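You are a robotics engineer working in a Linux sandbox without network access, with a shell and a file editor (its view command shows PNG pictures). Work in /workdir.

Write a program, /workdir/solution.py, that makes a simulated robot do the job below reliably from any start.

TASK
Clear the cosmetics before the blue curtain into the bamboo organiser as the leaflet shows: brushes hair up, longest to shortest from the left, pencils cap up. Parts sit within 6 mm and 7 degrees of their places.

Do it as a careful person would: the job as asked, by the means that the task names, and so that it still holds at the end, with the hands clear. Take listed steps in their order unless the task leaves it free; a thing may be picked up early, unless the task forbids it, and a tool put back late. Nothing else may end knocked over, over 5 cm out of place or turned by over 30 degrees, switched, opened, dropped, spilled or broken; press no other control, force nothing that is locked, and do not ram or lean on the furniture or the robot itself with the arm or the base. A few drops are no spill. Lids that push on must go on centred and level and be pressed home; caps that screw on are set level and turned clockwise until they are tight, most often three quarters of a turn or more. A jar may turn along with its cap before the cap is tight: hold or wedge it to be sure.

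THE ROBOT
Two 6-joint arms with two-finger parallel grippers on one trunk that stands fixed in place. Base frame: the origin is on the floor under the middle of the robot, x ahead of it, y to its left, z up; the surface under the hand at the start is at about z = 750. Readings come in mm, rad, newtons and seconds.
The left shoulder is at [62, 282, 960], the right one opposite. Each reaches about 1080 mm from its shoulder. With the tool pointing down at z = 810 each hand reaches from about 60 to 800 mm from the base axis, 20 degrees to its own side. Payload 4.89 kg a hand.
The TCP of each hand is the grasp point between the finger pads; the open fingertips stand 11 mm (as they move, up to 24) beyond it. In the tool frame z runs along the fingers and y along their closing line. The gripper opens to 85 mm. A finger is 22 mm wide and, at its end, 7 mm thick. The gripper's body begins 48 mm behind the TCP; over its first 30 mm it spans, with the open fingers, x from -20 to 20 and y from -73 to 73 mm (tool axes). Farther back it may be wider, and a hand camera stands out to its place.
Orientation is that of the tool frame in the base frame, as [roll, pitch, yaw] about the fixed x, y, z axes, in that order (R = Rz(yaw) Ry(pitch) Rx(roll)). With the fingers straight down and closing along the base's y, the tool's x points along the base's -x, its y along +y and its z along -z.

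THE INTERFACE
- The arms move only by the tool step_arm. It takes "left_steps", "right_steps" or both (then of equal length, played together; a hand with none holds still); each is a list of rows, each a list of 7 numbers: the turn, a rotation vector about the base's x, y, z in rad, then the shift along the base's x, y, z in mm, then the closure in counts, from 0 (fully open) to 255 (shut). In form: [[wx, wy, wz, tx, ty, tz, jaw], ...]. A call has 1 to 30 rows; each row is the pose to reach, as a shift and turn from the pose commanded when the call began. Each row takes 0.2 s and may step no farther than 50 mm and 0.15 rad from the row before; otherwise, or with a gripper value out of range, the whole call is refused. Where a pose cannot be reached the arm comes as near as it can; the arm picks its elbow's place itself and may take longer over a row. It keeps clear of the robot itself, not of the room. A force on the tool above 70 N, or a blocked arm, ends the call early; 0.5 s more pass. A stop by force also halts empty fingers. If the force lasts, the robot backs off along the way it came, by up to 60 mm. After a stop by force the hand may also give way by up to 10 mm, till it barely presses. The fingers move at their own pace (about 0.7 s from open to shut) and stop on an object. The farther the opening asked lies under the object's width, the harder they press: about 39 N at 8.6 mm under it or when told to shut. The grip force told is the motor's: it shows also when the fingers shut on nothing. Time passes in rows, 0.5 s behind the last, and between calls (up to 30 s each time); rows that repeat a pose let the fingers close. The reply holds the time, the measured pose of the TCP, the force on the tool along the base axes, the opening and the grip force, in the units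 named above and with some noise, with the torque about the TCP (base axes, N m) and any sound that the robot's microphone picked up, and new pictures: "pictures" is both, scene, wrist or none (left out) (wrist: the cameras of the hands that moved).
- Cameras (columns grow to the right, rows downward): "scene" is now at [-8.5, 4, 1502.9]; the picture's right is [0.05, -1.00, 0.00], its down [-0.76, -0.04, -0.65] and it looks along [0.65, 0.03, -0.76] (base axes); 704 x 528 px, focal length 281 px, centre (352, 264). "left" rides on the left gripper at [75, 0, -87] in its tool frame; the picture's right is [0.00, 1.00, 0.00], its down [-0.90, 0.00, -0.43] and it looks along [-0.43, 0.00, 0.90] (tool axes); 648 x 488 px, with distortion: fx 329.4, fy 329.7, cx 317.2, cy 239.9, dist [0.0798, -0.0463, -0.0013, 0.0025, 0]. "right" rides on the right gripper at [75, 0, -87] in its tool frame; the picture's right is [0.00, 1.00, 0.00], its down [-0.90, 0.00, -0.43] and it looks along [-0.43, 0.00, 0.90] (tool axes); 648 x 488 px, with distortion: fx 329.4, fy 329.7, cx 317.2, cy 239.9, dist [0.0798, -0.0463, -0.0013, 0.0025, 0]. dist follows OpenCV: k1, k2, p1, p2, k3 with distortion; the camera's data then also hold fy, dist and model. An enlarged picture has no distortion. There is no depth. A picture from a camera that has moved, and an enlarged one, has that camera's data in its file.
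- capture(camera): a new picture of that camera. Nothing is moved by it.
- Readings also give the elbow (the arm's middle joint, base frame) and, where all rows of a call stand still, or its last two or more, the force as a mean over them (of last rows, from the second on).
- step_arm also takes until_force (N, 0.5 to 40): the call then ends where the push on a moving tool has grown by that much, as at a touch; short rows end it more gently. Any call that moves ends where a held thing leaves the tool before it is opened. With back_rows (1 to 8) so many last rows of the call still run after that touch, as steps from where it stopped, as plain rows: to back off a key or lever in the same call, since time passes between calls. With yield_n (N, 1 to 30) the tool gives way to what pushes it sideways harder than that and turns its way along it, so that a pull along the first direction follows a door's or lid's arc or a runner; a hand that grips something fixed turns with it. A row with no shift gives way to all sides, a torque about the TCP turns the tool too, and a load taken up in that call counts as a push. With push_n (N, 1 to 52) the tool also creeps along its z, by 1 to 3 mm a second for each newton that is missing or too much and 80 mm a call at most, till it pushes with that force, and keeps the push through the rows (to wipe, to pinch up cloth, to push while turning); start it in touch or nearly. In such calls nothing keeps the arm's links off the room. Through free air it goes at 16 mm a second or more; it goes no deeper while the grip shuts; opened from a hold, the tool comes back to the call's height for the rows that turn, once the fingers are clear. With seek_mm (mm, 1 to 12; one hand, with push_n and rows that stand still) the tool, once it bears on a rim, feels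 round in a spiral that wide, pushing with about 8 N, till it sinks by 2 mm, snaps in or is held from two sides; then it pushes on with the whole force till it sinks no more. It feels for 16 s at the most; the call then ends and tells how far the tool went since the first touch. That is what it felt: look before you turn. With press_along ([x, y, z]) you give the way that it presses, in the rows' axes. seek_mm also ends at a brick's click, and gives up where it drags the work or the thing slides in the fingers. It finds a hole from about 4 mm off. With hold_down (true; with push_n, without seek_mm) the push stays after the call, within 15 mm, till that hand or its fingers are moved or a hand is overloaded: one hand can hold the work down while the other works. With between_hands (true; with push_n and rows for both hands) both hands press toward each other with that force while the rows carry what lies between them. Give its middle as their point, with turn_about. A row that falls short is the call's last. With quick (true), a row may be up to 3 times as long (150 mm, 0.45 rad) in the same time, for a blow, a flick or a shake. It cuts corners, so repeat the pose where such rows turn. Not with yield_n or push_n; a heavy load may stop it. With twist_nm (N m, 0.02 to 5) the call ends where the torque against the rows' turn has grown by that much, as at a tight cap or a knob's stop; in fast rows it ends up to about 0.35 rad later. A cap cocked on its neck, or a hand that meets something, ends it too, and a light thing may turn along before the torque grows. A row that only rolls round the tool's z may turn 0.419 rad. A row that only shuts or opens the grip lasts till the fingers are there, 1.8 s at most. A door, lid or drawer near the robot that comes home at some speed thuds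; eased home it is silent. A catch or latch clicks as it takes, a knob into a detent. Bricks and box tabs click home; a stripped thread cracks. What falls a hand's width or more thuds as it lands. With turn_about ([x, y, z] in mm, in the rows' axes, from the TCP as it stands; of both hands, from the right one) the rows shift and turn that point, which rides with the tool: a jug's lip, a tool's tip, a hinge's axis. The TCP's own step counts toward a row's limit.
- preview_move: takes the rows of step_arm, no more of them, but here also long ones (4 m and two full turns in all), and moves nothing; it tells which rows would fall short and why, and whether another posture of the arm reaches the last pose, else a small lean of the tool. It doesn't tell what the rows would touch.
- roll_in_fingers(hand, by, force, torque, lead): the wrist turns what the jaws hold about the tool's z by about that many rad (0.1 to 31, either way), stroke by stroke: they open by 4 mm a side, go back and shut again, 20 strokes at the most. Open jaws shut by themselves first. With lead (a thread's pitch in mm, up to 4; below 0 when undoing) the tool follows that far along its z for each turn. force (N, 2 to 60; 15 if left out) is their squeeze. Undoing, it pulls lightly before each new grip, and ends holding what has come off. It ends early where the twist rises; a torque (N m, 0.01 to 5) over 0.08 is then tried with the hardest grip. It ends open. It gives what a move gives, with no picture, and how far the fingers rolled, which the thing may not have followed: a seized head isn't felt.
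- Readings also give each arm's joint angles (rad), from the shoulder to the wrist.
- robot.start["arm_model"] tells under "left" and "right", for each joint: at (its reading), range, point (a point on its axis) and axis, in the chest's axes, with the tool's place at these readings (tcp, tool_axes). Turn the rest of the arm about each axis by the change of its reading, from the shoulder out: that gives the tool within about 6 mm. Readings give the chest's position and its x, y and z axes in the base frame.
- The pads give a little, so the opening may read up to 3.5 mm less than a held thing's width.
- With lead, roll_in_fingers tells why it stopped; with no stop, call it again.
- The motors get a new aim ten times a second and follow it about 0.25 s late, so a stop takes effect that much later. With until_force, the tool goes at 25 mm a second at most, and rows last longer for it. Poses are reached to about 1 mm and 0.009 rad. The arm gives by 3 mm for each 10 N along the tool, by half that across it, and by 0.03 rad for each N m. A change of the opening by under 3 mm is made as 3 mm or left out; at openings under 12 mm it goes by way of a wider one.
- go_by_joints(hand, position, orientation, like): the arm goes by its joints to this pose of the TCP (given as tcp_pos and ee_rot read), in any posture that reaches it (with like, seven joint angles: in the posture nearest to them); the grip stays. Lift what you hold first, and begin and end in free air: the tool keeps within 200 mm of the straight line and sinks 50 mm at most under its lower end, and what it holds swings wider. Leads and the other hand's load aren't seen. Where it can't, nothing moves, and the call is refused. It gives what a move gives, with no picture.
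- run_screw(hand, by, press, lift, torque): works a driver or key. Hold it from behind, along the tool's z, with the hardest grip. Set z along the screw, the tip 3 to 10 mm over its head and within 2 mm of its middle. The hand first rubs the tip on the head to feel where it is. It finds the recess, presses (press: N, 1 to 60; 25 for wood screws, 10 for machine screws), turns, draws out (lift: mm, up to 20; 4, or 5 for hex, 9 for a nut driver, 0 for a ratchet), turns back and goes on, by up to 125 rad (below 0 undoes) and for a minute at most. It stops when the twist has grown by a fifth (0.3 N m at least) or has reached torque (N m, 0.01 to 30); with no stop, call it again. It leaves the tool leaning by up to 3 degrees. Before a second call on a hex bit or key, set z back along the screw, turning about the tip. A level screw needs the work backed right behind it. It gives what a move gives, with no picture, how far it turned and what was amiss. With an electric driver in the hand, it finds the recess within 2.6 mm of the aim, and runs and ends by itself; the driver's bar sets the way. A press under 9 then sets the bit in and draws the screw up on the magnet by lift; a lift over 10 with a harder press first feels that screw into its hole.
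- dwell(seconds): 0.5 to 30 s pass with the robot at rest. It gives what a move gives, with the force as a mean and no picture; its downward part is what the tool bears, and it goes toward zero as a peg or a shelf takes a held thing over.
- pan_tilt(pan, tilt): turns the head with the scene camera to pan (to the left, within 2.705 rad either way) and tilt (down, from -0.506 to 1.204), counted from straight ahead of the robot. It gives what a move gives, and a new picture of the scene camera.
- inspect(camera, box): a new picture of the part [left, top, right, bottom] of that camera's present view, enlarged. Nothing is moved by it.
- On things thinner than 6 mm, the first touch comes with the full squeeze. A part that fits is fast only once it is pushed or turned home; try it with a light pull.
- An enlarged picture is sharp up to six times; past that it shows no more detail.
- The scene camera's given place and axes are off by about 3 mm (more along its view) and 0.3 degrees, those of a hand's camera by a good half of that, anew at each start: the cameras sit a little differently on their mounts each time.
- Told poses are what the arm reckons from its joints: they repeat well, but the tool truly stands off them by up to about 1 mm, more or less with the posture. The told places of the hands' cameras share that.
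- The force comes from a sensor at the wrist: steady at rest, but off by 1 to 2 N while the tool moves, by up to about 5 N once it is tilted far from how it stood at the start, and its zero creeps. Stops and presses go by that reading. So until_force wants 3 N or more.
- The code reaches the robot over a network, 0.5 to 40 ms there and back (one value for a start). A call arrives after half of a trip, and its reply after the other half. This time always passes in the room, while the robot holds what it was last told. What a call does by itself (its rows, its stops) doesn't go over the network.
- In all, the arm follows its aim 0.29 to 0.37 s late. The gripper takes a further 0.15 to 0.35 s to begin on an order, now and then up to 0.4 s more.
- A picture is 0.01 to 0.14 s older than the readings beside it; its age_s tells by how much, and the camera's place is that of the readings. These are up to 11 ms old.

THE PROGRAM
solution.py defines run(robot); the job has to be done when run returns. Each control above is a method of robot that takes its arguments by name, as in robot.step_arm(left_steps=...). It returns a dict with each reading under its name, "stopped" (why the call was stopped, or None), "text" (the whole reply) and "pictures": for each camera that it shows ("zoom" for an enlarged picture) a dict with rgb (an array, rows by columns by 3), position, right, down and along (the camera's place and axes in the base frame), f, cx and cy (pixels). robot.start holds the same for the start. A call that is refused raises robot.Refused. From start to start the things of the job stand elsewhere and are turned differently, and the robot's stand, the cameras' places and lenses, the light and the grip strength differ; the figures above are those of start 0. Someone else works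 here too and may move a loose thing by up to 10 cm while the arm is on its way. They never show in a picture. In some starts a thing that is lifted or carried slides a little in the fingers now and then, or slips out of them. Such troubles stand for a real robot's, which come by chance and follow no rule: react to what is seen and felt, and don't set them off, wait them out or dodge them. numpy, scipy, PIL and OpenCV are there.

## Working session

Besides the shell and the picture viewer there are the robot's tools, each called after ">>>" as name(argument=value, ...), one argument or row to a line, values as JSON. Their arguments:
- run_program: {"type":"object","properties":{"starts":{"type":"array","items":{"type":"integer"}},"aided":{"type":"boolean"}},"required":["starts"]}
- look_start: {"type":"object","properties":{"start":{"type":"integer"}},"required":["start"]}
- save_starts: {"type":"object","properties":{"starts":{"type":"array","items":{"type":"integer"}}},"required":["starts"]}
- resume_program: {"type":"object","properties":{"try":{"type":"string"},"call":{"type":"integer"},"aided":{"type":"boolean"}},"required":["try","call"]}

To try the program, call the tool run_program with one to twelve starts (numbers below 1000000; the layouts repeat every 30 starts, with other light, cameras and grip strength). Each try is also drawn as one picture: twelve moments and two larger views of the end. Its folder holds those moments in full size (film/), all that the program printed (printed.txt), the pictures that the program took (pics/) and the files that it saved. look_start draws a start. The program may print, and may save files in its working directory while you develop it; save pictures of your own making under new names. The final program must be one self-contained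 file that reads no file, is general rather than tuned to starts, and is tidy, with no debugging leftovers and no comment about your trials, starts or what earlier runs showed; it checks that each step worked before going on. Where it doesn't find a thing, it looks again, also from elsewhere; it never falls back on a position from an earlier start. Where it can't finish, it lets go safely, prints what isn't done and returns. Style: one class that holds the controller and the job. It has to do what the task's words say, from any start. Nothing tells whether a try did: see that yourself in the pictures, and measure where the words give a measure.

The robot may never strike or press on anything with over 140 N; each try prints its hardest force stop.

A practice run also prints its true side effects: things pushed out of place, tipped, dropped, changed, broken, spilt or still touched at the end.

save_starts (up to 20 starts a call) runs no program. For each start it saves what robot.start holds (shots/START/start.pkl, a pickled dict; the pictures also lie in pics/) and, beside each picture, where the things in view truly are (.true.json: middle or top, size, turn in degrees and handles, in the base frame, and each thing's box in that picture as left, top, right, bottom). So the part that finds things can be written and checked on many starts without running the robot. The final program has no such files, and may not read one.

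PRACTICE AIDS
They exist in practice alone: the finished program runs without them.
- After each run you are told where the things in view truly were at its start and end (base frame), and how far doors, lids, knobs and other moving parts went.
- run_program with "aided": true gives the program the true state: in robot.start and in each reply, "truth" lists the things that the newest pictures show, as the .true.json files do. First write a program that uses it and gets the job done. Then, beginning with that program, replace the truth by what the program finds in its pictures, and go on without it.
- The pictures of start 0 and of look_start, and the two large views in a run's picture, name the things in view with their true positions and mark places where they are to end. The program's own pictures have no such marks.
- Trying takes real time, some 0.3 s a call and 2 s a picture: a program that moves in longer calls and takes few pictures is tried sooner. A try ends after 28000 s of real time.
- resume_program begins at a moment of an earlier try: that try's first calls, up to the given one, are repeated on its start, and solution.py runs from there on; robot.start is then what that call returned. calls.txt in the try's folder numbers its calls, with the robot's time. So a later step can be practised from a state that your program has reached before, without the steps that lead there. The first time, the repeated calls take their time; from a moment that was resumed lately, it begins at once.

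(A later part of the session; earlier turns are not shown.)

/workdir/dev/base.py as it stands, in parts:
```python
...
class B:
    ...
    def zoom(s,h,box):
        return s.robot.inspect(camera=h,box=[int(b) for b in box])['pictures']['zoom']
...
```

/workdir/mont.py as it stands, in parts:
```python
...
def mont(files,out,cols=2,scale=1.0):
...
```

```bash
cd /workdir; cut -c1-210 runs/011_start0/printed.txt | sed 's/left move//; s/  */ /g' | awk '{ if (NR<48) {sub(/\[[^]]*\] None t [0-9.]*/,"")} print}' | head -100
```

```text
right move [ 400 -560 1100] err [ 0. 1.1 -0.1]  F [-0.2, 0.6, -0.3] w 85.3 0.1
 [482. 135. 799.] err [-0.1 0. -0.1]  F [0.2, 0.4, 0.4] w 11.9 0.0
 [482. 135. 778.] err [0.1 0. 0. ]  F [-0.4, 0.3, 0.3] w 11.9 0.1
 [482. 135. 776.8] err [0.1 0. 0.2]  F [0.1, 0.0, 0.3] w 11.9 0.0
 [482. 135. 775.6] err [-0.1 0. -0.5]  F [0.1, 0.6, 0.2] w 11.9 0.0
 [482. 135. 774.4] err [-0.2 -0.2 0. ]  F [-0.3, 0.3, 1.1] w 11.9 0.1
 [482. 135. 773.2] err [-0.2 -0.2 1.1]  F [-0.3, 0.5, 3.3] w 11.9 0.2
 [482. 135. 772.] err [-0.2 -0.2 2.3]  F [-1.1, 0.5, 6.0] w 11.9 0.2
 [482. 135. 770.8] err [-0.2 -0.2 3.5]  F [-2.2, 1.3, 11.1] w 11.9 0.0
 [482. 135. 799.] err [-0.1 0.1 0. ]  F [-0.1, 0.0, -0.3] w 11.9 0.1
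 [482. 135. 799.] err [-0.2 0. 0.1]  F [-0.2, -0.1, -0.4] w 85.3 0.0
 [482. 135. 765.] err [ 0. -0.2 -0.4]  F [-0.4, 0.4, 0.7] w 85.3 0.0
 [482. 135. 763.8] err [-0.1 -0.1 -0.2]  F [-0.2, 0.0, 0.6] w 85.3 0.1
 [482. 135. 762.6] err [-0.1 0.1 0.1]  F [-0.1, 0.2, 1.1] w 85.3 0.0
 [482. 135. 761.4] err [-0.1 -0.3 0.1]  F [-0.2, 0.2, 0.6] w 85.3 0.0
 [482. 135. 760.2] err [-0.2 -0.1 0.6]  F [-1.1, -0.6, 4.0] w 85.3 0.4
 [482. 135. 759.] err [-0.2 -0.1 1.7]  F [-1.1, 0.1, 6.3] w 85.3 1.1
 [482. 135. 757.8] err [-0.2 -0.1 2.9]  F [-2.0, 0.5, 9.1] w 85.6 1.4
 [482. 135. 799.] err [ 0.1 0. -0.7]  F [-0.4, -0.2, -0.4] w 85.3 0.0
 [482. 135. 799.] err [ 0. -0.1 -0.4]  F [-0.6, -0.2, -0.4] w 50.0 0.1
 [482. 135. 775.] err [-0.2 -0.3 -0.3]  F [-0.6, -0.3, 0.8] w 50.0 0.1
 [482. 135. 773.8] err [-0.3 -0.1 -0.1]  F [-0.3, 0.2, 0.2] w 50.0 0.1
 [482. 135. 772.6] err [-0.2 -0.2 0. ]  F [-0.3, -0.3, 0.1] w 50.0 0.1
 [482. 135. 771.4] err [-0.2 -0.2 0.2]  F [-0.3, -0.3, -0.1] w 50.0 0.1
 [482. 135. 770.2] err [-0.2 -0.3 0.8]  F [-1.0, 0.1, 3.4] w 50.0 0.7
 [482. 135. 769.] err [-0.2 -0.4 2. ]  F [-1.3, 0.0, 5.3] w 50.0 0.1
 [482. 135. 767.8] err [-0.2 -0.4 3.1]  F [-2.1, 0.8, 8.0] w 50.5 1.0
 [482. 135. 799.] err [ 0.2 -0.4 -0.6]  F [-0.3, 0.1, -0.1] w 50.0 0.1
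 [482. 135. 799.] err [-0.1 -0.5 -0.5]  F [-0.3, 0.2, -0.3] w 20.0 0.1
 [482. 135. 778.] err [-0.1 -0.3 -0.6]  F [-0.2, -0.2, 0.5] w 20.0 0.0
 [482. 135. 776.8] err [-0.4 -0.2 -0.3]  F [-0.2, -0.3, 0.4] w 20.0 0.1
 [482. 135. 775.6] err [-0.3 -0.1 -0.3]  F [-0.4, -0.2, 0.6] w 20.0 0.1
 [482. 135. 774.4] err [-0.2 -0.1 0. ]  F [0.0, -0.3, 0.5] w 20.0 0.2
 [482. 135. 773.2] err [-0.2 -0.2 0.9]  F [-0.1, -0.1, 2.4] w 20.0 0.1
 [482. 135. 772.] err [-0.2 -0.2 2.1]  F [-0.9, 0.1, 6.0] w 20.0 0.7
 [482. 135. 770.8] err [-0.2 -0.2 3.2]  F [-1.4, 0.5, 8.7] w 20.0 0.0
 [482. 135. 799.] err [ 0.3 0.1 -0.2]  F [0.2, 0.0, -0.5] w 20.0 0.1
 [493.9 135. 795.8] err [-0.1 0.4 0.1]  F [-0.1, 0.0, 0.2] w 11.9 0.0
 [493.9 135. 780.3] err [0.2 0.3 0. ]  F [0.0, 0.2, 0.6] w 11.9 0.1
 [493.9 135. 779.1] err [0.3 0.2 0.1]  F [0.4, 0.1, 0.8] w 11.9 0.0
 [493.9 135. 777.9] err [ 0.2 0.2 -0.5]  F [0.2, -0.3, 0.5] w 11.9 0.0
 [493.9 135. 776.7] err [ 0.2 0.3 -0.2]  F [0.4, -0.1, 0.7] w 11.9 0.0
 [493.9 135. 775.5] err [0.2 0.3 1. ]  F [-0.5, -0.2, 3.3] w 11.9 0.0
 [493.9 135. 774.3] err [0.2 0.3 2.2]  F [-1.1, 0.1, 6.5] w 11.9 0.1
 [493.9 135. 773.1] err [0.2 0.3 3.4]  F [-2.5, 0.7, 12.5] w 11.9 0.1
 [493.9 135. 795.8] err [-0. 0. 0.1]  F [0.2, -0.2, -0.2] w 11.9 0.0
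 [493.9 135. 900. ] err [-0. 0. 0.]  F [-0.5, 0.1, 0.0] w 11.9 0.1
 [602.9 83.8 900. ] err [0.3 0.2 0. ] [0.0029 0.0016 0.0006] None t 65.9 F [-1.1, -0.2, 0.1] w 15.1 0.1
 [602.9 83.8 817. ] err [-0.3 -0.1 -0.1] [ 0.0035 0.0024 -0.0024] None t 66.9 F [-0.6, -0.4, 0.2] w 15.1 0.0
 [602.9 83.8 782. ] err [-0.6 -0.1 -0.4] [ 0.0041 0.0032 -0.0024] None t 67.7 F [-0.6, -0.4, 0.9] w 15.1 0.1
 [602.9 83.8 777. ] err [ 0. -0. -0.3] [ 0.0035 0.0024 -0.0024] None t 69.1 F [-0.2, -1.1, 0.6] w 15.1 0.1
 [602.9 83.8 777. ] err [ 0. -0. -0.3] [ 0.0035 0.0024 -0.0024] None t 70.5 F [-0.2, -0.9, 0.5] w 5.1 36.8
 [602.9 83.8 777. ] err [ 0. -0. -0.3] [ 0.0035 0.0024 -0.0024] None t 71.6 F [-0.6, -0.9, 0.6] w 5.1 36.1
 [602.9 83.8 877. ] err [-0.2 0.1 -0.5] [ 0.0041 0.0032 -0.0024] None t 72.8 F [-0.2, -0.7, 0.2] w 5.1 36.2
 in hand [-10.2 -0. 21.2] expected [-10.6 0. 21.4] [604.0, 83.0, 853.0] 89
 [555.5 338.2 963.5] err [0.1 0.6 0.2] [-0.0008 0.0018 -0.0008] None t 77.4 F [-1.0, -0.7, -0.3] w 5.1 37.0
 [615.5 338.2 908.5] err [ 0.6 -0.3 -0.9] [-0.0028 0.0018 -0.0013] None t 78.8 F [-1.6, -0.2, -0.2] w 5.1 36.8
 in hand [-10.5 0.1 21.5] expected [-10.6 0. 21.4] [640.0, 338.0, 906.0] 2
 [615.5 338.2 897.5] err [ 0.3 -0.1 -0.2] [-0.0028 0.0018 -0.0013] None t 81.1 F [-1.1, -0.7, 0.0] w 5.1 36.7
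 [615.5 338.2 847.5] err [ 0.1 -0.2 -0.5] [-0.0028 0.0018 -0.0013] None t 83.7 F [-0.8, -0.9, 0.0] w 5.1 36.2
 [615.5 338.2 835.5] err [ 0.1 -0.1 7.7] [-0.0028 0.0018 -0.0013] stopped in row 7 (left hand): the force on the tool changed by as much as was asked; the commanded pose now lies on the row's line, a
 in hand [-10.6 -0.1 20.9] expected [-10.6 0. 21.4] [639.0, 338.0, 842.0] 2
tip z [638.9 337.6 755.7]
 [615.6 338.1 843.2] err [ 0. 0. -0.1] [0. 0. 0.] None t 86.9 F [-1.6, -0.6, 0.8] w 14.0 0.1
 [575.6 338.1 863.2] err [-0.3 0.3 -0.1] [ 0.0005 -0.002 0.0009] None t 87.7 F [-0.4, -1.1, -0.4] w 14.0 0.0
 in hand [-11.3 -3.3 62.3] expected [-10.6 0. 21.4] [635.0, 335.0, 842.0] 5
 [535.6 338.1 963.2] err [-0.1 0.3 -0.7] [-0. -0. -0.] None t 89.0 F [-0.6, -0.4, -0.3] w 14.0 0.1
 [535.6 338.1 900. ] err [-0.2 0. 0. ] [0.001 0. 0.0017] None t 90.0 F [-1.2, -0.3, 0.3] w 14.0 0.0
 [614.6 174. 900. ] err [ 0.2 -0.2 -0.1] [-0.0004 0.0024 -0.0045] None t 95.4 F [-0.5, -0.2, 0.1] w 18.9 0.0
 [614.6 174. 817. ] err [ 0.7 -2. 2.1] [-0.0022 -0.0034 -0.009 ] None t 96.4 F [-0.6, -5.9, 5.8] w 18.1 0.1
 [614.6 174. 782. ] err [ 0.9 -2.4 33.7] [ 0.0038 -0.0073 -0.0079] stopped in row 1 (left hand): the force on the tool passed its limit at 70 N (the readings are from after the stop); the commanded po
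 [614.6 174. 777. ] err [-1.6 -3.6 27.5] [ 0.0317 -0.0153 -0.0045] stopped in row 15 (left hand): the force on the tool passed its limit at 70 N (the readings are from after the stop); the commanded p
 [614.6 174. 777. ] err [-1.5 1.4 22.4] [ 0.0319 -0.0229 0.0096] stopped in row 1 (left hand): the force on the tool passed its limit at 70 N (the readings are from after the stop); the commanded po
 [614.6 174. 777. ] err [-1.3 1.3 22.4] [ 0.0181 -0.0317 0.0108] None t 102.9 F [-15.1, 1.9, 53.7] w 0.0 0.0
 [614.6 174. 877. ] err [ 0.6 -0.1 -0.1] [-0.0076 0.0013 0.0011] None t 104.2 F [-0.7, -0.6, -0.3] w 0.0 0.0
 in hand [-42.8 -0.8 116. ] expected [-3.2 2.2 50.2] [634.0, 165.0, 755.0] 90
 [482. 247.4 919.1] err [ 0.6 -0.3 -0.3] [-0.0008 0.0018 0.0072] None t 109.7 F [-0.9, -1.4, -0.1] w 0.0 0.0
 [542. 247.4 864.1] err [ 0.4 0. -0.9] [-0.0018 0.0018 0.0095] None t 111.1 F [-1.4, -0.6, 0.1] w 0.0 0.1
 in hand [ 48.7 -83.1 132.7] expected [-3.2 2.2 50.2] [634.0, 165.0, 755.0] 90
 [542. 247.4 853.1] err [-0. 0.1 -0.1] [-0.0018 0.0018 0.0095] None t 113.4 F [-1.2, -0.8, 0.5] w 0.0 0.1
 [542. 247.4 823.1] err [ 0.9 0. -0.7] [-0.0018 0.0018 0.0095] None t 115.2 F [-0.8, -0.8, 0.2] w 0.0 0.0
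 [542. 247.4 811.1] err [ 0.7 -0.1 -0.3] [-0.0018 0.0018 0.0095] None t 118.2 F [-1.1, -0.7, 0.8] w 0.0 0.0
 in hand [ 3.4 -83.1 106.4] expected [-3.2 2.2 50.2] [634.0, 165.0, 755.0] 90
tip z [588.6 250.2 747.6]
 [542. 247.4 811.1] err [ 0.7 -0.1 -0.3] [-0.0018 0.0018 0.0095] None t 119.4 F [-1.0, -0.7, 0.7] w 16.7 0.1
 [502. 247.4 831.1] err [ 1. 0.4 -0. ] [-0.0018 0.0018 0.0095] None t 120.3 F [-0.4, -0.6, -0.4] w 16.7 0.1
 in hand [ 1.2 -83.9 150.9] expected [-3.2 2.2 50.2] [634.0, 165.0, 755.0] 90
 [462. 247.4 931.1] err [ 0.5 0.1 -0.7] [-0.0028 0.0018 0.0077] None t 121.5 F [-1.0, -1.1, -0.7] w 16.7 0.0
 [462. 247.4 900. ] err [0.3 0.1 0.3] [-0.0018 0.0018 0.0095] None t 122.3 F [-1.0, -0.6, 0.5] w 16.7 0.0
 [ 504.4 -123.8 900. ] err [-2.4 29.3 -0.4] [ 0.1111 -0.0939 -0.1689] None t 126.7 F [-0.7, 0.0, 0.5] w 16.7 0.1
 [ 504.4 -123.8 817. ] err [-2.5 30.4 -0.2] [ 0.1097 -0.0955 -0.1707] None t 127.7 F [-0.6, -0.2, 0.4] w 16.7 0.2
 [ 504.4 -123.8 782. ] err [-1.8 29.8 -0.1] [ 0.1097 -0.0955 -0.1707] None t 128.6 F [-0.2, -0.5, 0.6] w 16.7 0.2
 [ 504.4 -123.8 777. ] err [-2.1 30. 0.9] [ 0.107 -0.096 -0.1716] None t 130.0 F [-0.8, 0.2, 3.7] w 16.7 0.1
 [ 504.4 -123.8 777. ] err [-2.2 29.9 -0.2] [ 0.107 -0.096 -0.1716] None t 131.2 F [-0.5, -0.2, 0.5] w 0.0 31.4
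 [ 504.4 -123.8 777. ] err [-2.3 30. -0.4] [ 0.107 -0.096 -0.1716] None t 132.2 F [-0.6, -0.4, 0.4] w 0.0 31.6
 [ 504.4 -123.8 877. ] err [-2.1 29.9 -0.4] [ 0.107 -0.096 -0.1716] None t 133.4 F [-0.5, -0.5, -0.1] w 0.0 31.2
 in hand [-28.9 35.8 120.9] expected [21.9 21.5 35.7] [518.0, -132.0, 754.0] 90
 [505.9 297.1 943.4] err [-1.9 30.1 0.2] [ 0.171 0.0227 -0.1439] None t 138.1 F [-1.0, -1.1, -0.5] w 0.0 31.5
 [565.9 297.1 888.4] err [-2.3 30. -0.5] [ 0.17 0.0232 -0.1426] None t 139.5 F [-1.1, -0.6, 0.1] w 0.0 31.7
 in hand [ 35.4 -476.7 47.4] expected [21.9 21.5 35.7] [518.0, -132.0, 754.0] 90
```

```bash
cd /workdir; ls; ls dev runs; cat dev/base.py; cat dev/pv.py
```

```text
dev
mont.py
pics
runs
shots
solution.py
start0
tab.py
dev:
base.py
cal.pkl
pv.py
t1.py
t2.py
t3.py
t4.py
t5.py
t6.py
t7.py

runs:
002_start1
004_start1
005_start1
006_start1
007_start1
008_start1
009_start0
009_start1
009_start10
009_start13
009_start18
009_start2
009_start22
009_start27
009_start28
009_start3
009_start5
009_start7
010_start1
011_start0
import numpy as np, cv2, pickle
from scipy.spatial.transform import Rotation as Rot
def unit(v):
    v=np.asarray(v,float); return v/np.linalg.norm(v)
def frame(z,x):
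    z=unit(z); x=np.asarray(x,float); x=unit(x-z*(x@z)); return np.column_stack([x,np.cross(z,x),z])
DOWN=frame([0,0,-1],[-1,0,0])
def rz(a): return Rot.from_rotvec([0,0,a]).as_matrix()
def ry(a): return Rot.from_rotvec([0,a,0]).as_matrix()
def rx(a): return Rot.from_rotvec([a,0,0]).as_matrix()
def wrap(a): return (a+np.pi)%(2*np.pi)-np.pi
def att(yaw,tilt=0): return rz(yaw)@ry(-tilt)@DOWN
def split(R):
    z=R[:,2]; ax=np.cross([0,0,-1.],z); n=np.linalg.norm(ax)
    w=ax*(np.arctan2(n,-z[2])/n) if n>1e-9 else np.zeros(3)
    x=Rot.from_rotvec(-w).apply(R[:,0]); return np.array([w[0],w[1],np.arctan2(-x[1],-x[0])])
def join(a): return Rot.from_rotvec([a[0],a[1],0]).as_matrix()@rz(a[2])@DOWN
class B:
    def __init__(s,robot):
        s.robot=robot; s.r=dict(robot.start); s.jaw={'left':0,'right':0}
        s.aim={h:s.pose(h) for h in s.jaw}
    def upd(s,r):
        s.r.update(r); return r
    def pose(s,h):
        return np.array(s.r[h+'_tcp_pos'],float),Rot.from_euler('xyz',s.r[h+'_ee_rot']).as_matrix()
    def line(s,a,b,step,turn):
        u,v=split(a[1]),split(b[1]); d=np.asarray(b[0],float)-a[0]
        n=max(1,int(np.ceil(max(np.linalg.norm(d)/step,np.linalg.norm(v-u)/turn))))
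        return [(a[0]+d*k/n,join(u+(v-u)*k/n)) for k in range(1,n+1)]
    def play(s,h,poses,**kw):
        for i in range(0,len(poses),20):
            p0,R0=s.aim[h]; part=poses[i:i+20]
            rows=[[float(x) for x in (*Rot.from_matrix(R@R0.T).as_rotvec(),*(p-p0),s.jaw[h])] for p,R in part]
            k=dict(kw)
            if i+20<len(poses): k.pop('pictures',None)
            r=s.upd(s.robot.step_arm(**{h+'_steps':rows},**k))
            s.aim[h]=s.pose(h) if r['stopped'] else part[-1]
            if r['stopped']: break
        return r
    def move(s,h,p,R=None,jaw=None,step=45,turn=0.135,hold=0,**kw):
        if R is None: R=s.aim[h][1]
        if jaw is not None: s.jaw[h]=jaw
        L=s.line(s.aim[h],(p,R),step,turn)
        r=s.play(h,L+L[-1:]*hold,**kw)
        p1,R1=s.pose(h)
        if s.verbose or r['stopped']: print(h,'move',np.round(p,1),'err',np.round(p1-p,1),np.round(Rot.from_matrix(R1@R.T).as_rotvec(),4),r['stopped'],'t',r['t'],'F',r[h+'_contact_force'],'w',r[h+'_grip_width'],r[h+'_grip_force'])
        return r
    verbose=False
    def zoom(s,h,box):
        return s.robot.inspect(camera=h,box=[int(b) for b in box])['pictures']['zoom']
def proj(p,P):
    d=np.asarray(P,float)-p['position']; z=d@p['along']
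    return np.stack([d@p['right']/z*p['f']+p['cx'],d@p['down']/z*p['f']+p['cy']],-1)
import numpy as np, cv2, json, glob
def load(f):
    p=json.load(open(f.replace('.png','.json')))
    for k in ('position','right','down','along'): p[k]=np.array(p[k],float)
    p['rgb']=cv2.imread(f)[:,:,::-1].copy(); return p
def proj(p,P):
    d=np.asarray(P,float)-p['position']
    z=d@p['along']; x=d@p['right']/z; y=d@p['down']/z
    if p.get('dist') is not None:
        k1,k2,p1,p2,k3=p['dist']; r=np.minimum(x*x+y*y,2.0); g=1+k1*r+k2*r*r+k3*r**3
        x,y=x*g+2*p1*x*y+p2*(r+2*x*x),y*g+p1*(r+2*y*y)+2*p2*x*y
    return np.stack([x*p['f']+p['cx'],y*p.get('fy',p['f'])+p['cy']],-1)
def ray(p,uv):
    uv=np.asarray(uv,float).reshape(-1,1,2)
    K=np.array([[p['f'],0,p['cx']],[0,p.get('fy',p['f']),p['cy']],[0,0,1]])
    n=cv2.undistortPoints(uv,K,np.array(p.get('dist') if p.get('dist') is not None else [0,0,0,0,0],float)).reshape(-1,2)
    return n[:,:1]*p['right']+n[:,1:]*p['down']+p['along']
def onz(p,uv,z):
    r=ray(p,uv); return p['position']+r*((z-p['position'][2])/r[:,2:3])
def tri(ps,uvs):
    A=np.zeros((3,3));b=np.zeros(3)
    for p,uv in zip(ps,uvs):
        r=ray(p,uv)[0]; r/=np.linalg.norm(r); M=np.eye(3)-np.outer(r,r); A+=M; b+=M@p['position']
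    return np.linalg.solve(A,b)
def ortho(p,x0,x1,y0,y1,z,res):
    xs=np.arange(x1,x0,-res); ys=np.arange(y1,y0,-res)
    X,Y=np.meshgrid(xs,ys,indexing='ij'); uv=proj(p,np.stack([X,Y,np.full_like(X,z,dtype=float)],-1)).astype(np.float32)
    return cv2.remap(p['rgb'],uv[...,0],uv[...,1],cv2.INTER_LINEAR)
def grid(im,x1,y1,res,step,ox=0,oy=0):
    im=im.copy()
    for x in range(-1000,1500,step):
        r=int(round((x1-x-ox)/res))
        if 0<=r<im.shape[0]: im[r,::3]=(0,255,255); cv2.putText(im,str(x),(2,r-2),0,.4,(0,255,255))
    for y in range(-1500,1500,step):
        c=int(round((y1-y-oy)/res))
        if 0<=c<im.shape[1]: im[::3,c]=(0,255,255); cv2.putText(im,str(y),(c+2,12),0,.4,(0,255,255))
    return im
def gam(im,g=0.6): return (255*(im/255.)**g).astype(np.uint8)
def truth(s):
    d={}
    for c in ('scene','left','right'):
        for t in json.load(open(f'/workdir/shots/{s%30}/pics/000_{c}.true.json'))['things']: d[t['name']]=t
    o=np.array(d['bamboo organiser']['centre']); 
    return d
OFF={'powder brush':180,'eyeliner brush':180,'eyebrow brush':90,'blush brush':180,'lip brush':180,'lip balm':180,'eyeliner pen':180,'eyebrow pencil':90,'lip liner':180}
def strip(p,c,a,L,W,res,z):
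    d=np.array([np.cos(a),np.sin(a),0]); n=np.array([-d[1],d[0],0])
    U,V=np.meshgrid(np.arange(-L,L,res),np.arange(W,-W,-res))
    P=np.array([c[0],c[1],z])+U[...,None]*d+V[...,None]*n
    uv=(proj(p,P)-.5).astype(np.float32)
    return cv2.remap(p['rgb'],uv[...,0],uv[...,1],cv2.INTER_CUBIC)
```

```bash
cd /workdir; cat solution.py | sed -n '1,400p' | tail -n 120; cat dev/t6.py
```

```text
import numpy as np, cv2, pickle
from scipy.spatial.transform import Rotation as Rot
def unit(v):
    v=np.asarray(v,float); return v/np.linalg.norm(v)
def frame(z,x):
    z=unit(z); x=np.asarray(x,float); x=unit(x-z*(x@z)); return np.column_stack([x,np.cross(z,x),z])
DOWN=frame([0,0,-1],[-1,0,0])
def rz(a): return Rot.from_rotvec([0,0,a]).as_matrix()
def ry(a): return Rot.from_rotvec([0,a,0]).as_matrix()
def rx(a): return Rot.from_rotvec([a,0,0]).as_matrix()
def wrap(a): return (a+np.pi)%(2*np.pi)-np.pi
def att(yaw,tilt=0): return rz(yaw)@ry(-tilt)@DOWN
def split(R):
    z=R[:,2]; ax=np.cross([0,0,-1.],z); n=np.linalg.norm(ax)
    w=ax*(np.arctan2(n,-z[2])/n) if n>1e-9 else np.zeros(3)
    x=Rot.from_rotvec(-w).apply(R[:,0]); return np.array([w[0],w[1],np.arctan2(-x[1],-x[0])])
def join(a): return Rot.from_rotvec([a[0],a[1],0]).as_matrix()@rz(a[2])@DOWN
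class B:
    def __init__(s,robot):
        s.robot=robot; s.r=dict(robot.start); s.jaw={'left':0,'right':0}
        s.aim={h:s.pose(h) for h in s.jaw}
    def upd(s,r):
        s.r.update(r); return r
    def pose(s,h):
        return np.array(s.r[h+'_tcp_pos'],float),Rot.from_euler('xyz',s.r[h+'_ee_rot']).as_matrix()
    def line(s,a,b,step,turn):
        u,v=split(a[1]),split(b[1]); d=np.asarray(b[0],float)-a[0]
        n=max(1,int(np.ceil(max(np.linalg.norm(d)/step,np.linalg.norm(v-u)/turn))))
        return [(a[0]+d*k/n,join(u+(v-u)*k/n)) for k in range(1,n+1)]
    def play(s,h,poses,**kw):
        for i in range(0,len(poses),20):
            p0,R0=s.aim[h]; part=poses[i:i+20]
            rows=[[float(x) for x in (*Rot.from_matrix(R@R0.T).as_rotvec(),*(p-p0),s.jaw[h])] for p,R in part]
            k=dict(kw)
            if i+20<len(poses): k.pop('pictures',None)
            r=s.upd(s.robot.step_arm(**{h+'_steps':rows},**k))
            s.aim[h]=s.pose(h) if r['stopped'] else part[-1]
            if r['stopped']: break
        return r
    def move(s,h,p,R=None,jaw=None,step=45,turn=0.135,hold=0,**kw):
        if R is None: R=s.aim[h][1]
        if jaw is not None: s.jaw[h]=jaw
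        L=s.line(s.aim[h],(p,R),step,turn)
        r=s.play(h,L+L[-1:]*hold,**kw)
        p1,R1=s.pose(h)
        if s.verbose or r['stopped']: print(h,'move',np.round(p,1),'err',np.round(p1-p,1),np.round(Rot.from_matrix(R1@R.T).as_rotvec(),4),r['stopped'],'t',r['t'],'F',r[h+'_contact_force'],'w',r[h+'_grip_width'],r[h+'_grip_force'])
        return r
    verbose=False
    def zoom(s,h,box):
        return s.robot.inspect(camera=h,box=[int(b) for b in box])['pictures']['zoom']
def proj(p,P):
    d=np.asarray(P,float)-p['position']; z=d@p['along']
    return np.stack([d@p['right']/z*p['f']+p['cx'],d@p['down']/z*p['f']+p['cy']],-1)
OFF={'powder brush':180,'eyeliner brush':180,'eyebrow brush':90,'blush brush':180,'lip brush':180,'lip balm':180,'eyeliner pen':180,'eyebrow pencil':90,'lip liner':180}
def jaw(w): return float(np.interp(w,[0,5.5,12,18.8,34.8,52,68.8,85],[255,238,220,199,150,100,50,0]))
def run(robot):
    b=B(robot); b.verbose=True
    T={t['name']:t for t in robot.start['truth']}
    o=np.array(T['bamboo organiser']['centre']); o[2]=0
    b.move('right',[400,-560,1100],DOWN)
    h='left'
    for w,tilt in ((12,0),(85,0),(50,0),(20,0),(12,-.52)):
        R=att(0,tilt); c=o+[-80,-230,750]
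        b.move(h,c-R[:,2]*24+[0,0,25],R,jaw=jaw(w),hold=3)
        b.move(h,c-R[:,2]*(11 if w==85 else 21 if w==50 else 24)+[0,0,4-11*np.sin(tilt)],R,hold=2)
        for k in range(6):
            r=b.move(h,b.aim[h][0]-[0,0,1.2],R,hold=2)
            if abs(r['left_contact_force'][2])>8: break
        b.move(h,c-R[:,2]*24+[0,0,25],R)
    for n,L,s,rr,hole in (('eyeliner brush',172,85,2.9,(77,-27,816)),('eyebrow pencil',82,60,4.7,(26,-115,796)),('eyeliner pen',103,65,4.2,(26,-55,796))):
        t=T[n]; a=np.radians(t['yaw']+OFF[n]); d=np.array([np.cos(a),np.sin(a),0])
        g=np.array(t['centre'])+d*(s-L/2); g[2]=750+rr
        th=.52
        R=att(a,-th)
        depth=24+11*np.tan(th)+.5/np.cos(th)-rr/np.cos(th)   # tool z of the stick axis at x=0
        xg=6.
        gt=np.array([-xg,0,0.]); 
        # lowest corner at table
        corner=np.array([-11,0,24.]); 
        p=g.copy(); p[2]=750.7; p=p-R@corner
        b.move(h,b.aim[h][0]*[1,1,0]+[0,0,900]); b.move(h,p*[1,1,0]+[0,0,900],R,jaw=jaw(2*rr+10))
        b.move(h,p+[0,0,40],R,pictures='wrist')
        b.move(h,p+[0,0,5],R); b.move(h,p,R,step=2,hold=1)
        b.move(h,p,R,jaw=255); b.move(h,p,R,hold=1)
        p1,R1=b.pose(h); gl=R1.T@(g-p1); dl=R1.T@d
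        r=b.move(h,p+[0,0,100],R,pictures='wrist')
        def rep(r):
            p1,R1=b.pose(h)
            for t in r.get('truth',[]):
                if t['name']==n: print('   in hand',np.round(R1.T@(np.array(t['centre'])-p1),1),'expected',np.round(gl+dl*(L/2-s),1),t['centre'],t['tilt'])
        rep(r)
        R2=att(0,np.pi/2-th); tipl=gl-dl*s
        H=o+hole
        b.move(h,H+[-60,0,60]-R2@tipl,R2)
        r=b.move(h,H+[0,0,5]-R2@tipl,R2,hold=2,pictures='both'); rep(r)
        b.zoom(h,[217,0,417,150])
        b.move(h,H+[0,0,-6]-R2@tipl,R2,step=1.5,until_force=4)
        r=b.move(h,H*[1,1,0]+[0,0,760]-R2@tipl,R2,step=5,until_force=4)
        r=b.move(h,H*[1,1,0]+[0,0,748]-R2@tipl,R2,step=1,until_force=3,pictures='wrist'); rep(r)
        print('tip z',(b.pose(h)[0]+b.pose(h)[1]@tipl).round(1))
        b.move(h,b.aim[h][0],jaw=jaw(2*rr+8)); r=b.move(h,b.aim[h][0]+[-40,0,20],pictures='wrist'); rep(r)
        b.move(h,b.aim[h][0]+[-40,0,100])
import sys; sys.path+=['.','dev']
from pv import *; from mont import mont
from scipy.optimize import least_squares
from scipy.ndimage import map_coordinates, gaussian_filter
from scipy.spatial.transform import Rotation as Rot
import re
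def truth(s):
    d={}
    for c in ('scene','left','right'):
        for t in json.load(open(f'shots/{s%30}/pics/000_{c}.true.json'))['things']: d[t['name']]=t
    return d
H=np.array([[75,2,7,815],[75,-29,4,815],[75,-60,7,815],[75,-90,8,815],[75,-120,5,815],[75,-150,6,815],
 [25,-5,9,795],[25,-56,5,795],[25,-112,6,795],[25,-133,6,795],[50,126,26,790],[50,61,26,790]],float)
H=np.array([[77,4.3,7.9,815],[77,-26.6,4.6,815],[77,-57.6,7.3,815],[77,-88.6,8.5,815],[77,-119.6,5.3,815],[77,-150.6,6.5,815],[26,-4.8,9.4,795],[26,-54.8,5.8,795],[26,-114.8,6.5,795],[26,-137.8,6.5,795],[51,134,26.4,789],[51,64.2,26.8,789]])
starts=[0,1,2,3,5,7,10,13,18,22,27,28]
D=[]
for s in starts:
    fs=sorted(glob.glob(f'runs/009_start{s}/pics/*zoom.png'))[2:5]
    ps=[load(f) for f in fs]
    for p in ps: p['g']=gaussian_filter(np.log(p['rgb'][...,0]+15.),0.8)
    D.append((np.array(truth(s)['bamboo organiser']['centre'][:2]+[0]),ps))
def cor(p,m):
    A=np.column_stack([p['right'],p['down'],p['along']]); q=dict(p)
    q['position']=p['position']+A@m[:3]; A=A@Rot.from_rotvec(m[3:]/200).as_matrix()
    q['right'],q['down'],q['along']=A.T; return q
ang=np.linspace(0,2*np.pi,24,endpoint=False)
def ring(H,o,v,dr=0):
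    P=np.stack([H[:,0,None]+(H[:,2,None]+dr)*np.cos(ang),H[:,1,None]+(H[:,2,None]+dr)*np.sin(ang),H[:,3,None]+0*ang],-1).reshape(-1,3)
    return P@Rot.from_rotvec([0,0,v[2]/150]).as_matrix().T+o+[v[0],v[1],0]
V=np.zeros((len(D),9))
for it,rng in enumerate((4,4,3,2,1.5,1.2)):
    obs=[]
    for (o,ps),v in zip(D,V):
        ob=[]
        for p in ps:
            q=cor(p,v[3:]); ds=np.arange(-rng,rng+.01,.1)
            uv=np.stack([proj(q,ring(H,o,v,d)) for d in ds],1)
            g=map_coordinates(p['g'],[uv[...,1]-.5,uv[...,0]-.5],order=1,cval=np.nan)
            dg=np.gradient(g,axis=1)*10; ok=np.isfinite(dg).all(1); dg=np.nan_to_num(dg)
            k=dg.argmax(1); i=np.arange(len(k)); ok&=(dg[i,k]>.25)&(k>0)&(k<len(ds)-1)&(uv[:,0,1]<430)
            n=uv[:,-1]-uv[:,0]; n/=np.linalg.norm(n,axis=1)[:,None]
            ob.append((ok,uv[i,k],n))
        obs.append(ob)
    def unpack(x):
        h=H.copy(); h[:,:3]=x[:36].reshape(12,3); h[:6,3]=815; h[6:10,3]=x[36]; h[10:,3]=x[37]
        return h,x[38:].reshape(-1,9)
    def res(x):
        h,vv=unpack(x); R=[]
        for (o,ps),v,ob in zip(D,vv,obs):
            P=ring(h,o,v)
            for p,(ok,uv,n) in zip(ps,ob): R.append(((proj(cor(p,v[3:]),P[ok])-uv[ok])*n[ok]).sum(1))
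            R.append(v*np.array([1,1,1,.5,.5,.5,1,1,1])*.6)
        R+= [vv.mean(0)*3]*30
        return np.concatenate(R)
    x0=np.r_[H[:,:3].ravel(),H[6,3],H[10,3],V.ravel()]
    r=least_squares(res,x0,loss='soft_l1',f_scale=.7,max_nfev=15); H,V=unpack(r.x); print(it,np.median(abs(r.fun)),len(r.fun))
np.set_printoptions(suppress=True,linewidth=150)
print(H.round(2)); print(V.round(2)); print(V.mean(0).round(2),V.std(0).round(2))
import pickle; pickle.dump((H,dict(zip(starts,V))),open('dev/cal.pkl','wb'))
ims=[]
for z in (766,816):
  acc=[]
  for (o,ps),v in zip(D,V):
    for p in ps[:1]:
        acc.append(ortho(cor(p,v[3:]),o[0]+v[0]-105,o[0]+v[0]+105,o[1]+v[1]-175,o[1]+v[1]+175,z,.25)[:839,:1399])
  im=np.mean(acc,0).astype(np.uint8)[:,:,::-1]; cv2.imwrite(f'pics/org{z}.png',im)
  ims.append(grid(im,105,175,.25,10)[:420] if z==816 else grid(im,105,175,.25,10)[400:])
mont(ims,'pics/a.png',1)
```

View /workdir/start0/pics/000_scene.png

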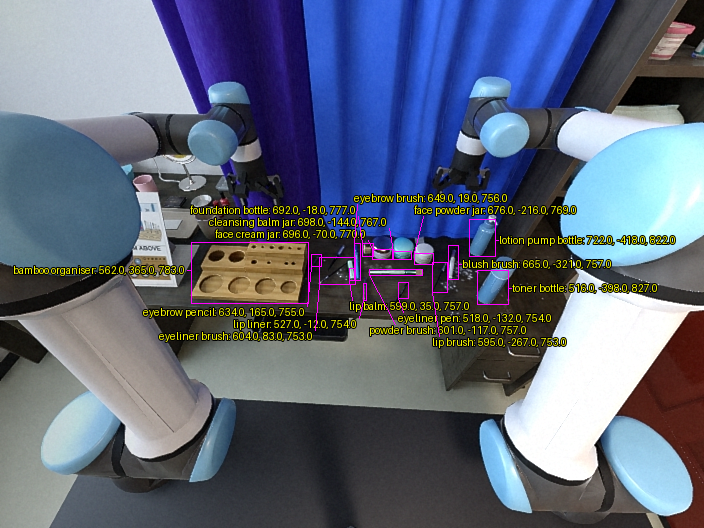

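```bash
cd /workdir; ls runs/009_start0/pics | grep png; ls runs/011_start0/pics | grep png; cat mont.py; python3 -c "
import glob
from mont import mont
fs=sorted(glob.glob('runs/009_start0/pics/*zoom.png'))
import cv2
for f in fs: print(f, cv2.imread(f).shape)
mont(fs[:2]+fs[6:],'pics/a.png',2,1)
"
```

```text
000_left.png
000_right.png
000_scene.png
003_scene.png
004_zoom.png
005_zoom.png
006_left.png
007_zoom.png
008_left.png
009_zoom.png
010_left.png
012_zoom.png
013_left.png
014_zoom.png
015_left.png
017_zoom.png
019_right.png
021_zoom.png
022_right.png
023_zoom.png
000_left.png
000_right.png
000_scene.png
060_left.png
066_left.png
069_left.png
069_scene.png
070_zoom.png
073_left.png
076_left.png
082_left.png
088_left.png
092_left.png
092_scene.png
093_zoom.png
096_left.png
099_left.png
104_left.png
109_left.png
112_left.png
112_scene.png
113_zoom.png
116_left.png
119_left.png
import sys,cv2,numpy as np
def mont(files,out,cols=2,scale=1.0):
    ims=[cv2.imread(f) if isinstance(f,str) else f for f in files]
    h=max(i.shape[0] for i in ims); w=max(i.shape[1] for i in ims)
    rows=(len(ims)+cols-1)//cols
    M=np.zeros((rows*h,cols*w,3),np.uint8)
    for k,i in enumerate(ims):
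        M[(k//cols)*h:(k//cols)*h+i.shape[0],(k%cols)*w:(k%cols)*w+i.shape[1]]=i
    if scale!=1: M=cv2.resize(M,None,fx=scale,fy=scale,interpolation=cv2.INTER_AREA if scale<1 else cv2.INTER_CUBIC)
    cv2.imwrite(out,M)
if __name__=='__main__':
    mont(sys.argv[4:],sys.argv[1],int(sys.argv[2]),float(sys.argv[3]))
runs/009_start0/pics/004_zoom.png (528, 704, 3)
runs/009_start0/pics/005_zoom.png (528, 704, 3)
runs/009_start0/pics/007_zoom.png (488, 648, 3)
runs/009_start0/pics/009_zoom.png (488, 648, 3)
runs/009_start0/pics/012_zoom.png (488, 648, 3)
runs/009_start0/pics/014_zoom.png (488, 648, 3)
runs/009_start0/pics/017_zoom.png (488, 648, 3)
runs/009_start0/pics/021_zoom.png (488, 648, 3)
runs/009_start0/pics/023_zoom.png (488, 648, 3)
```

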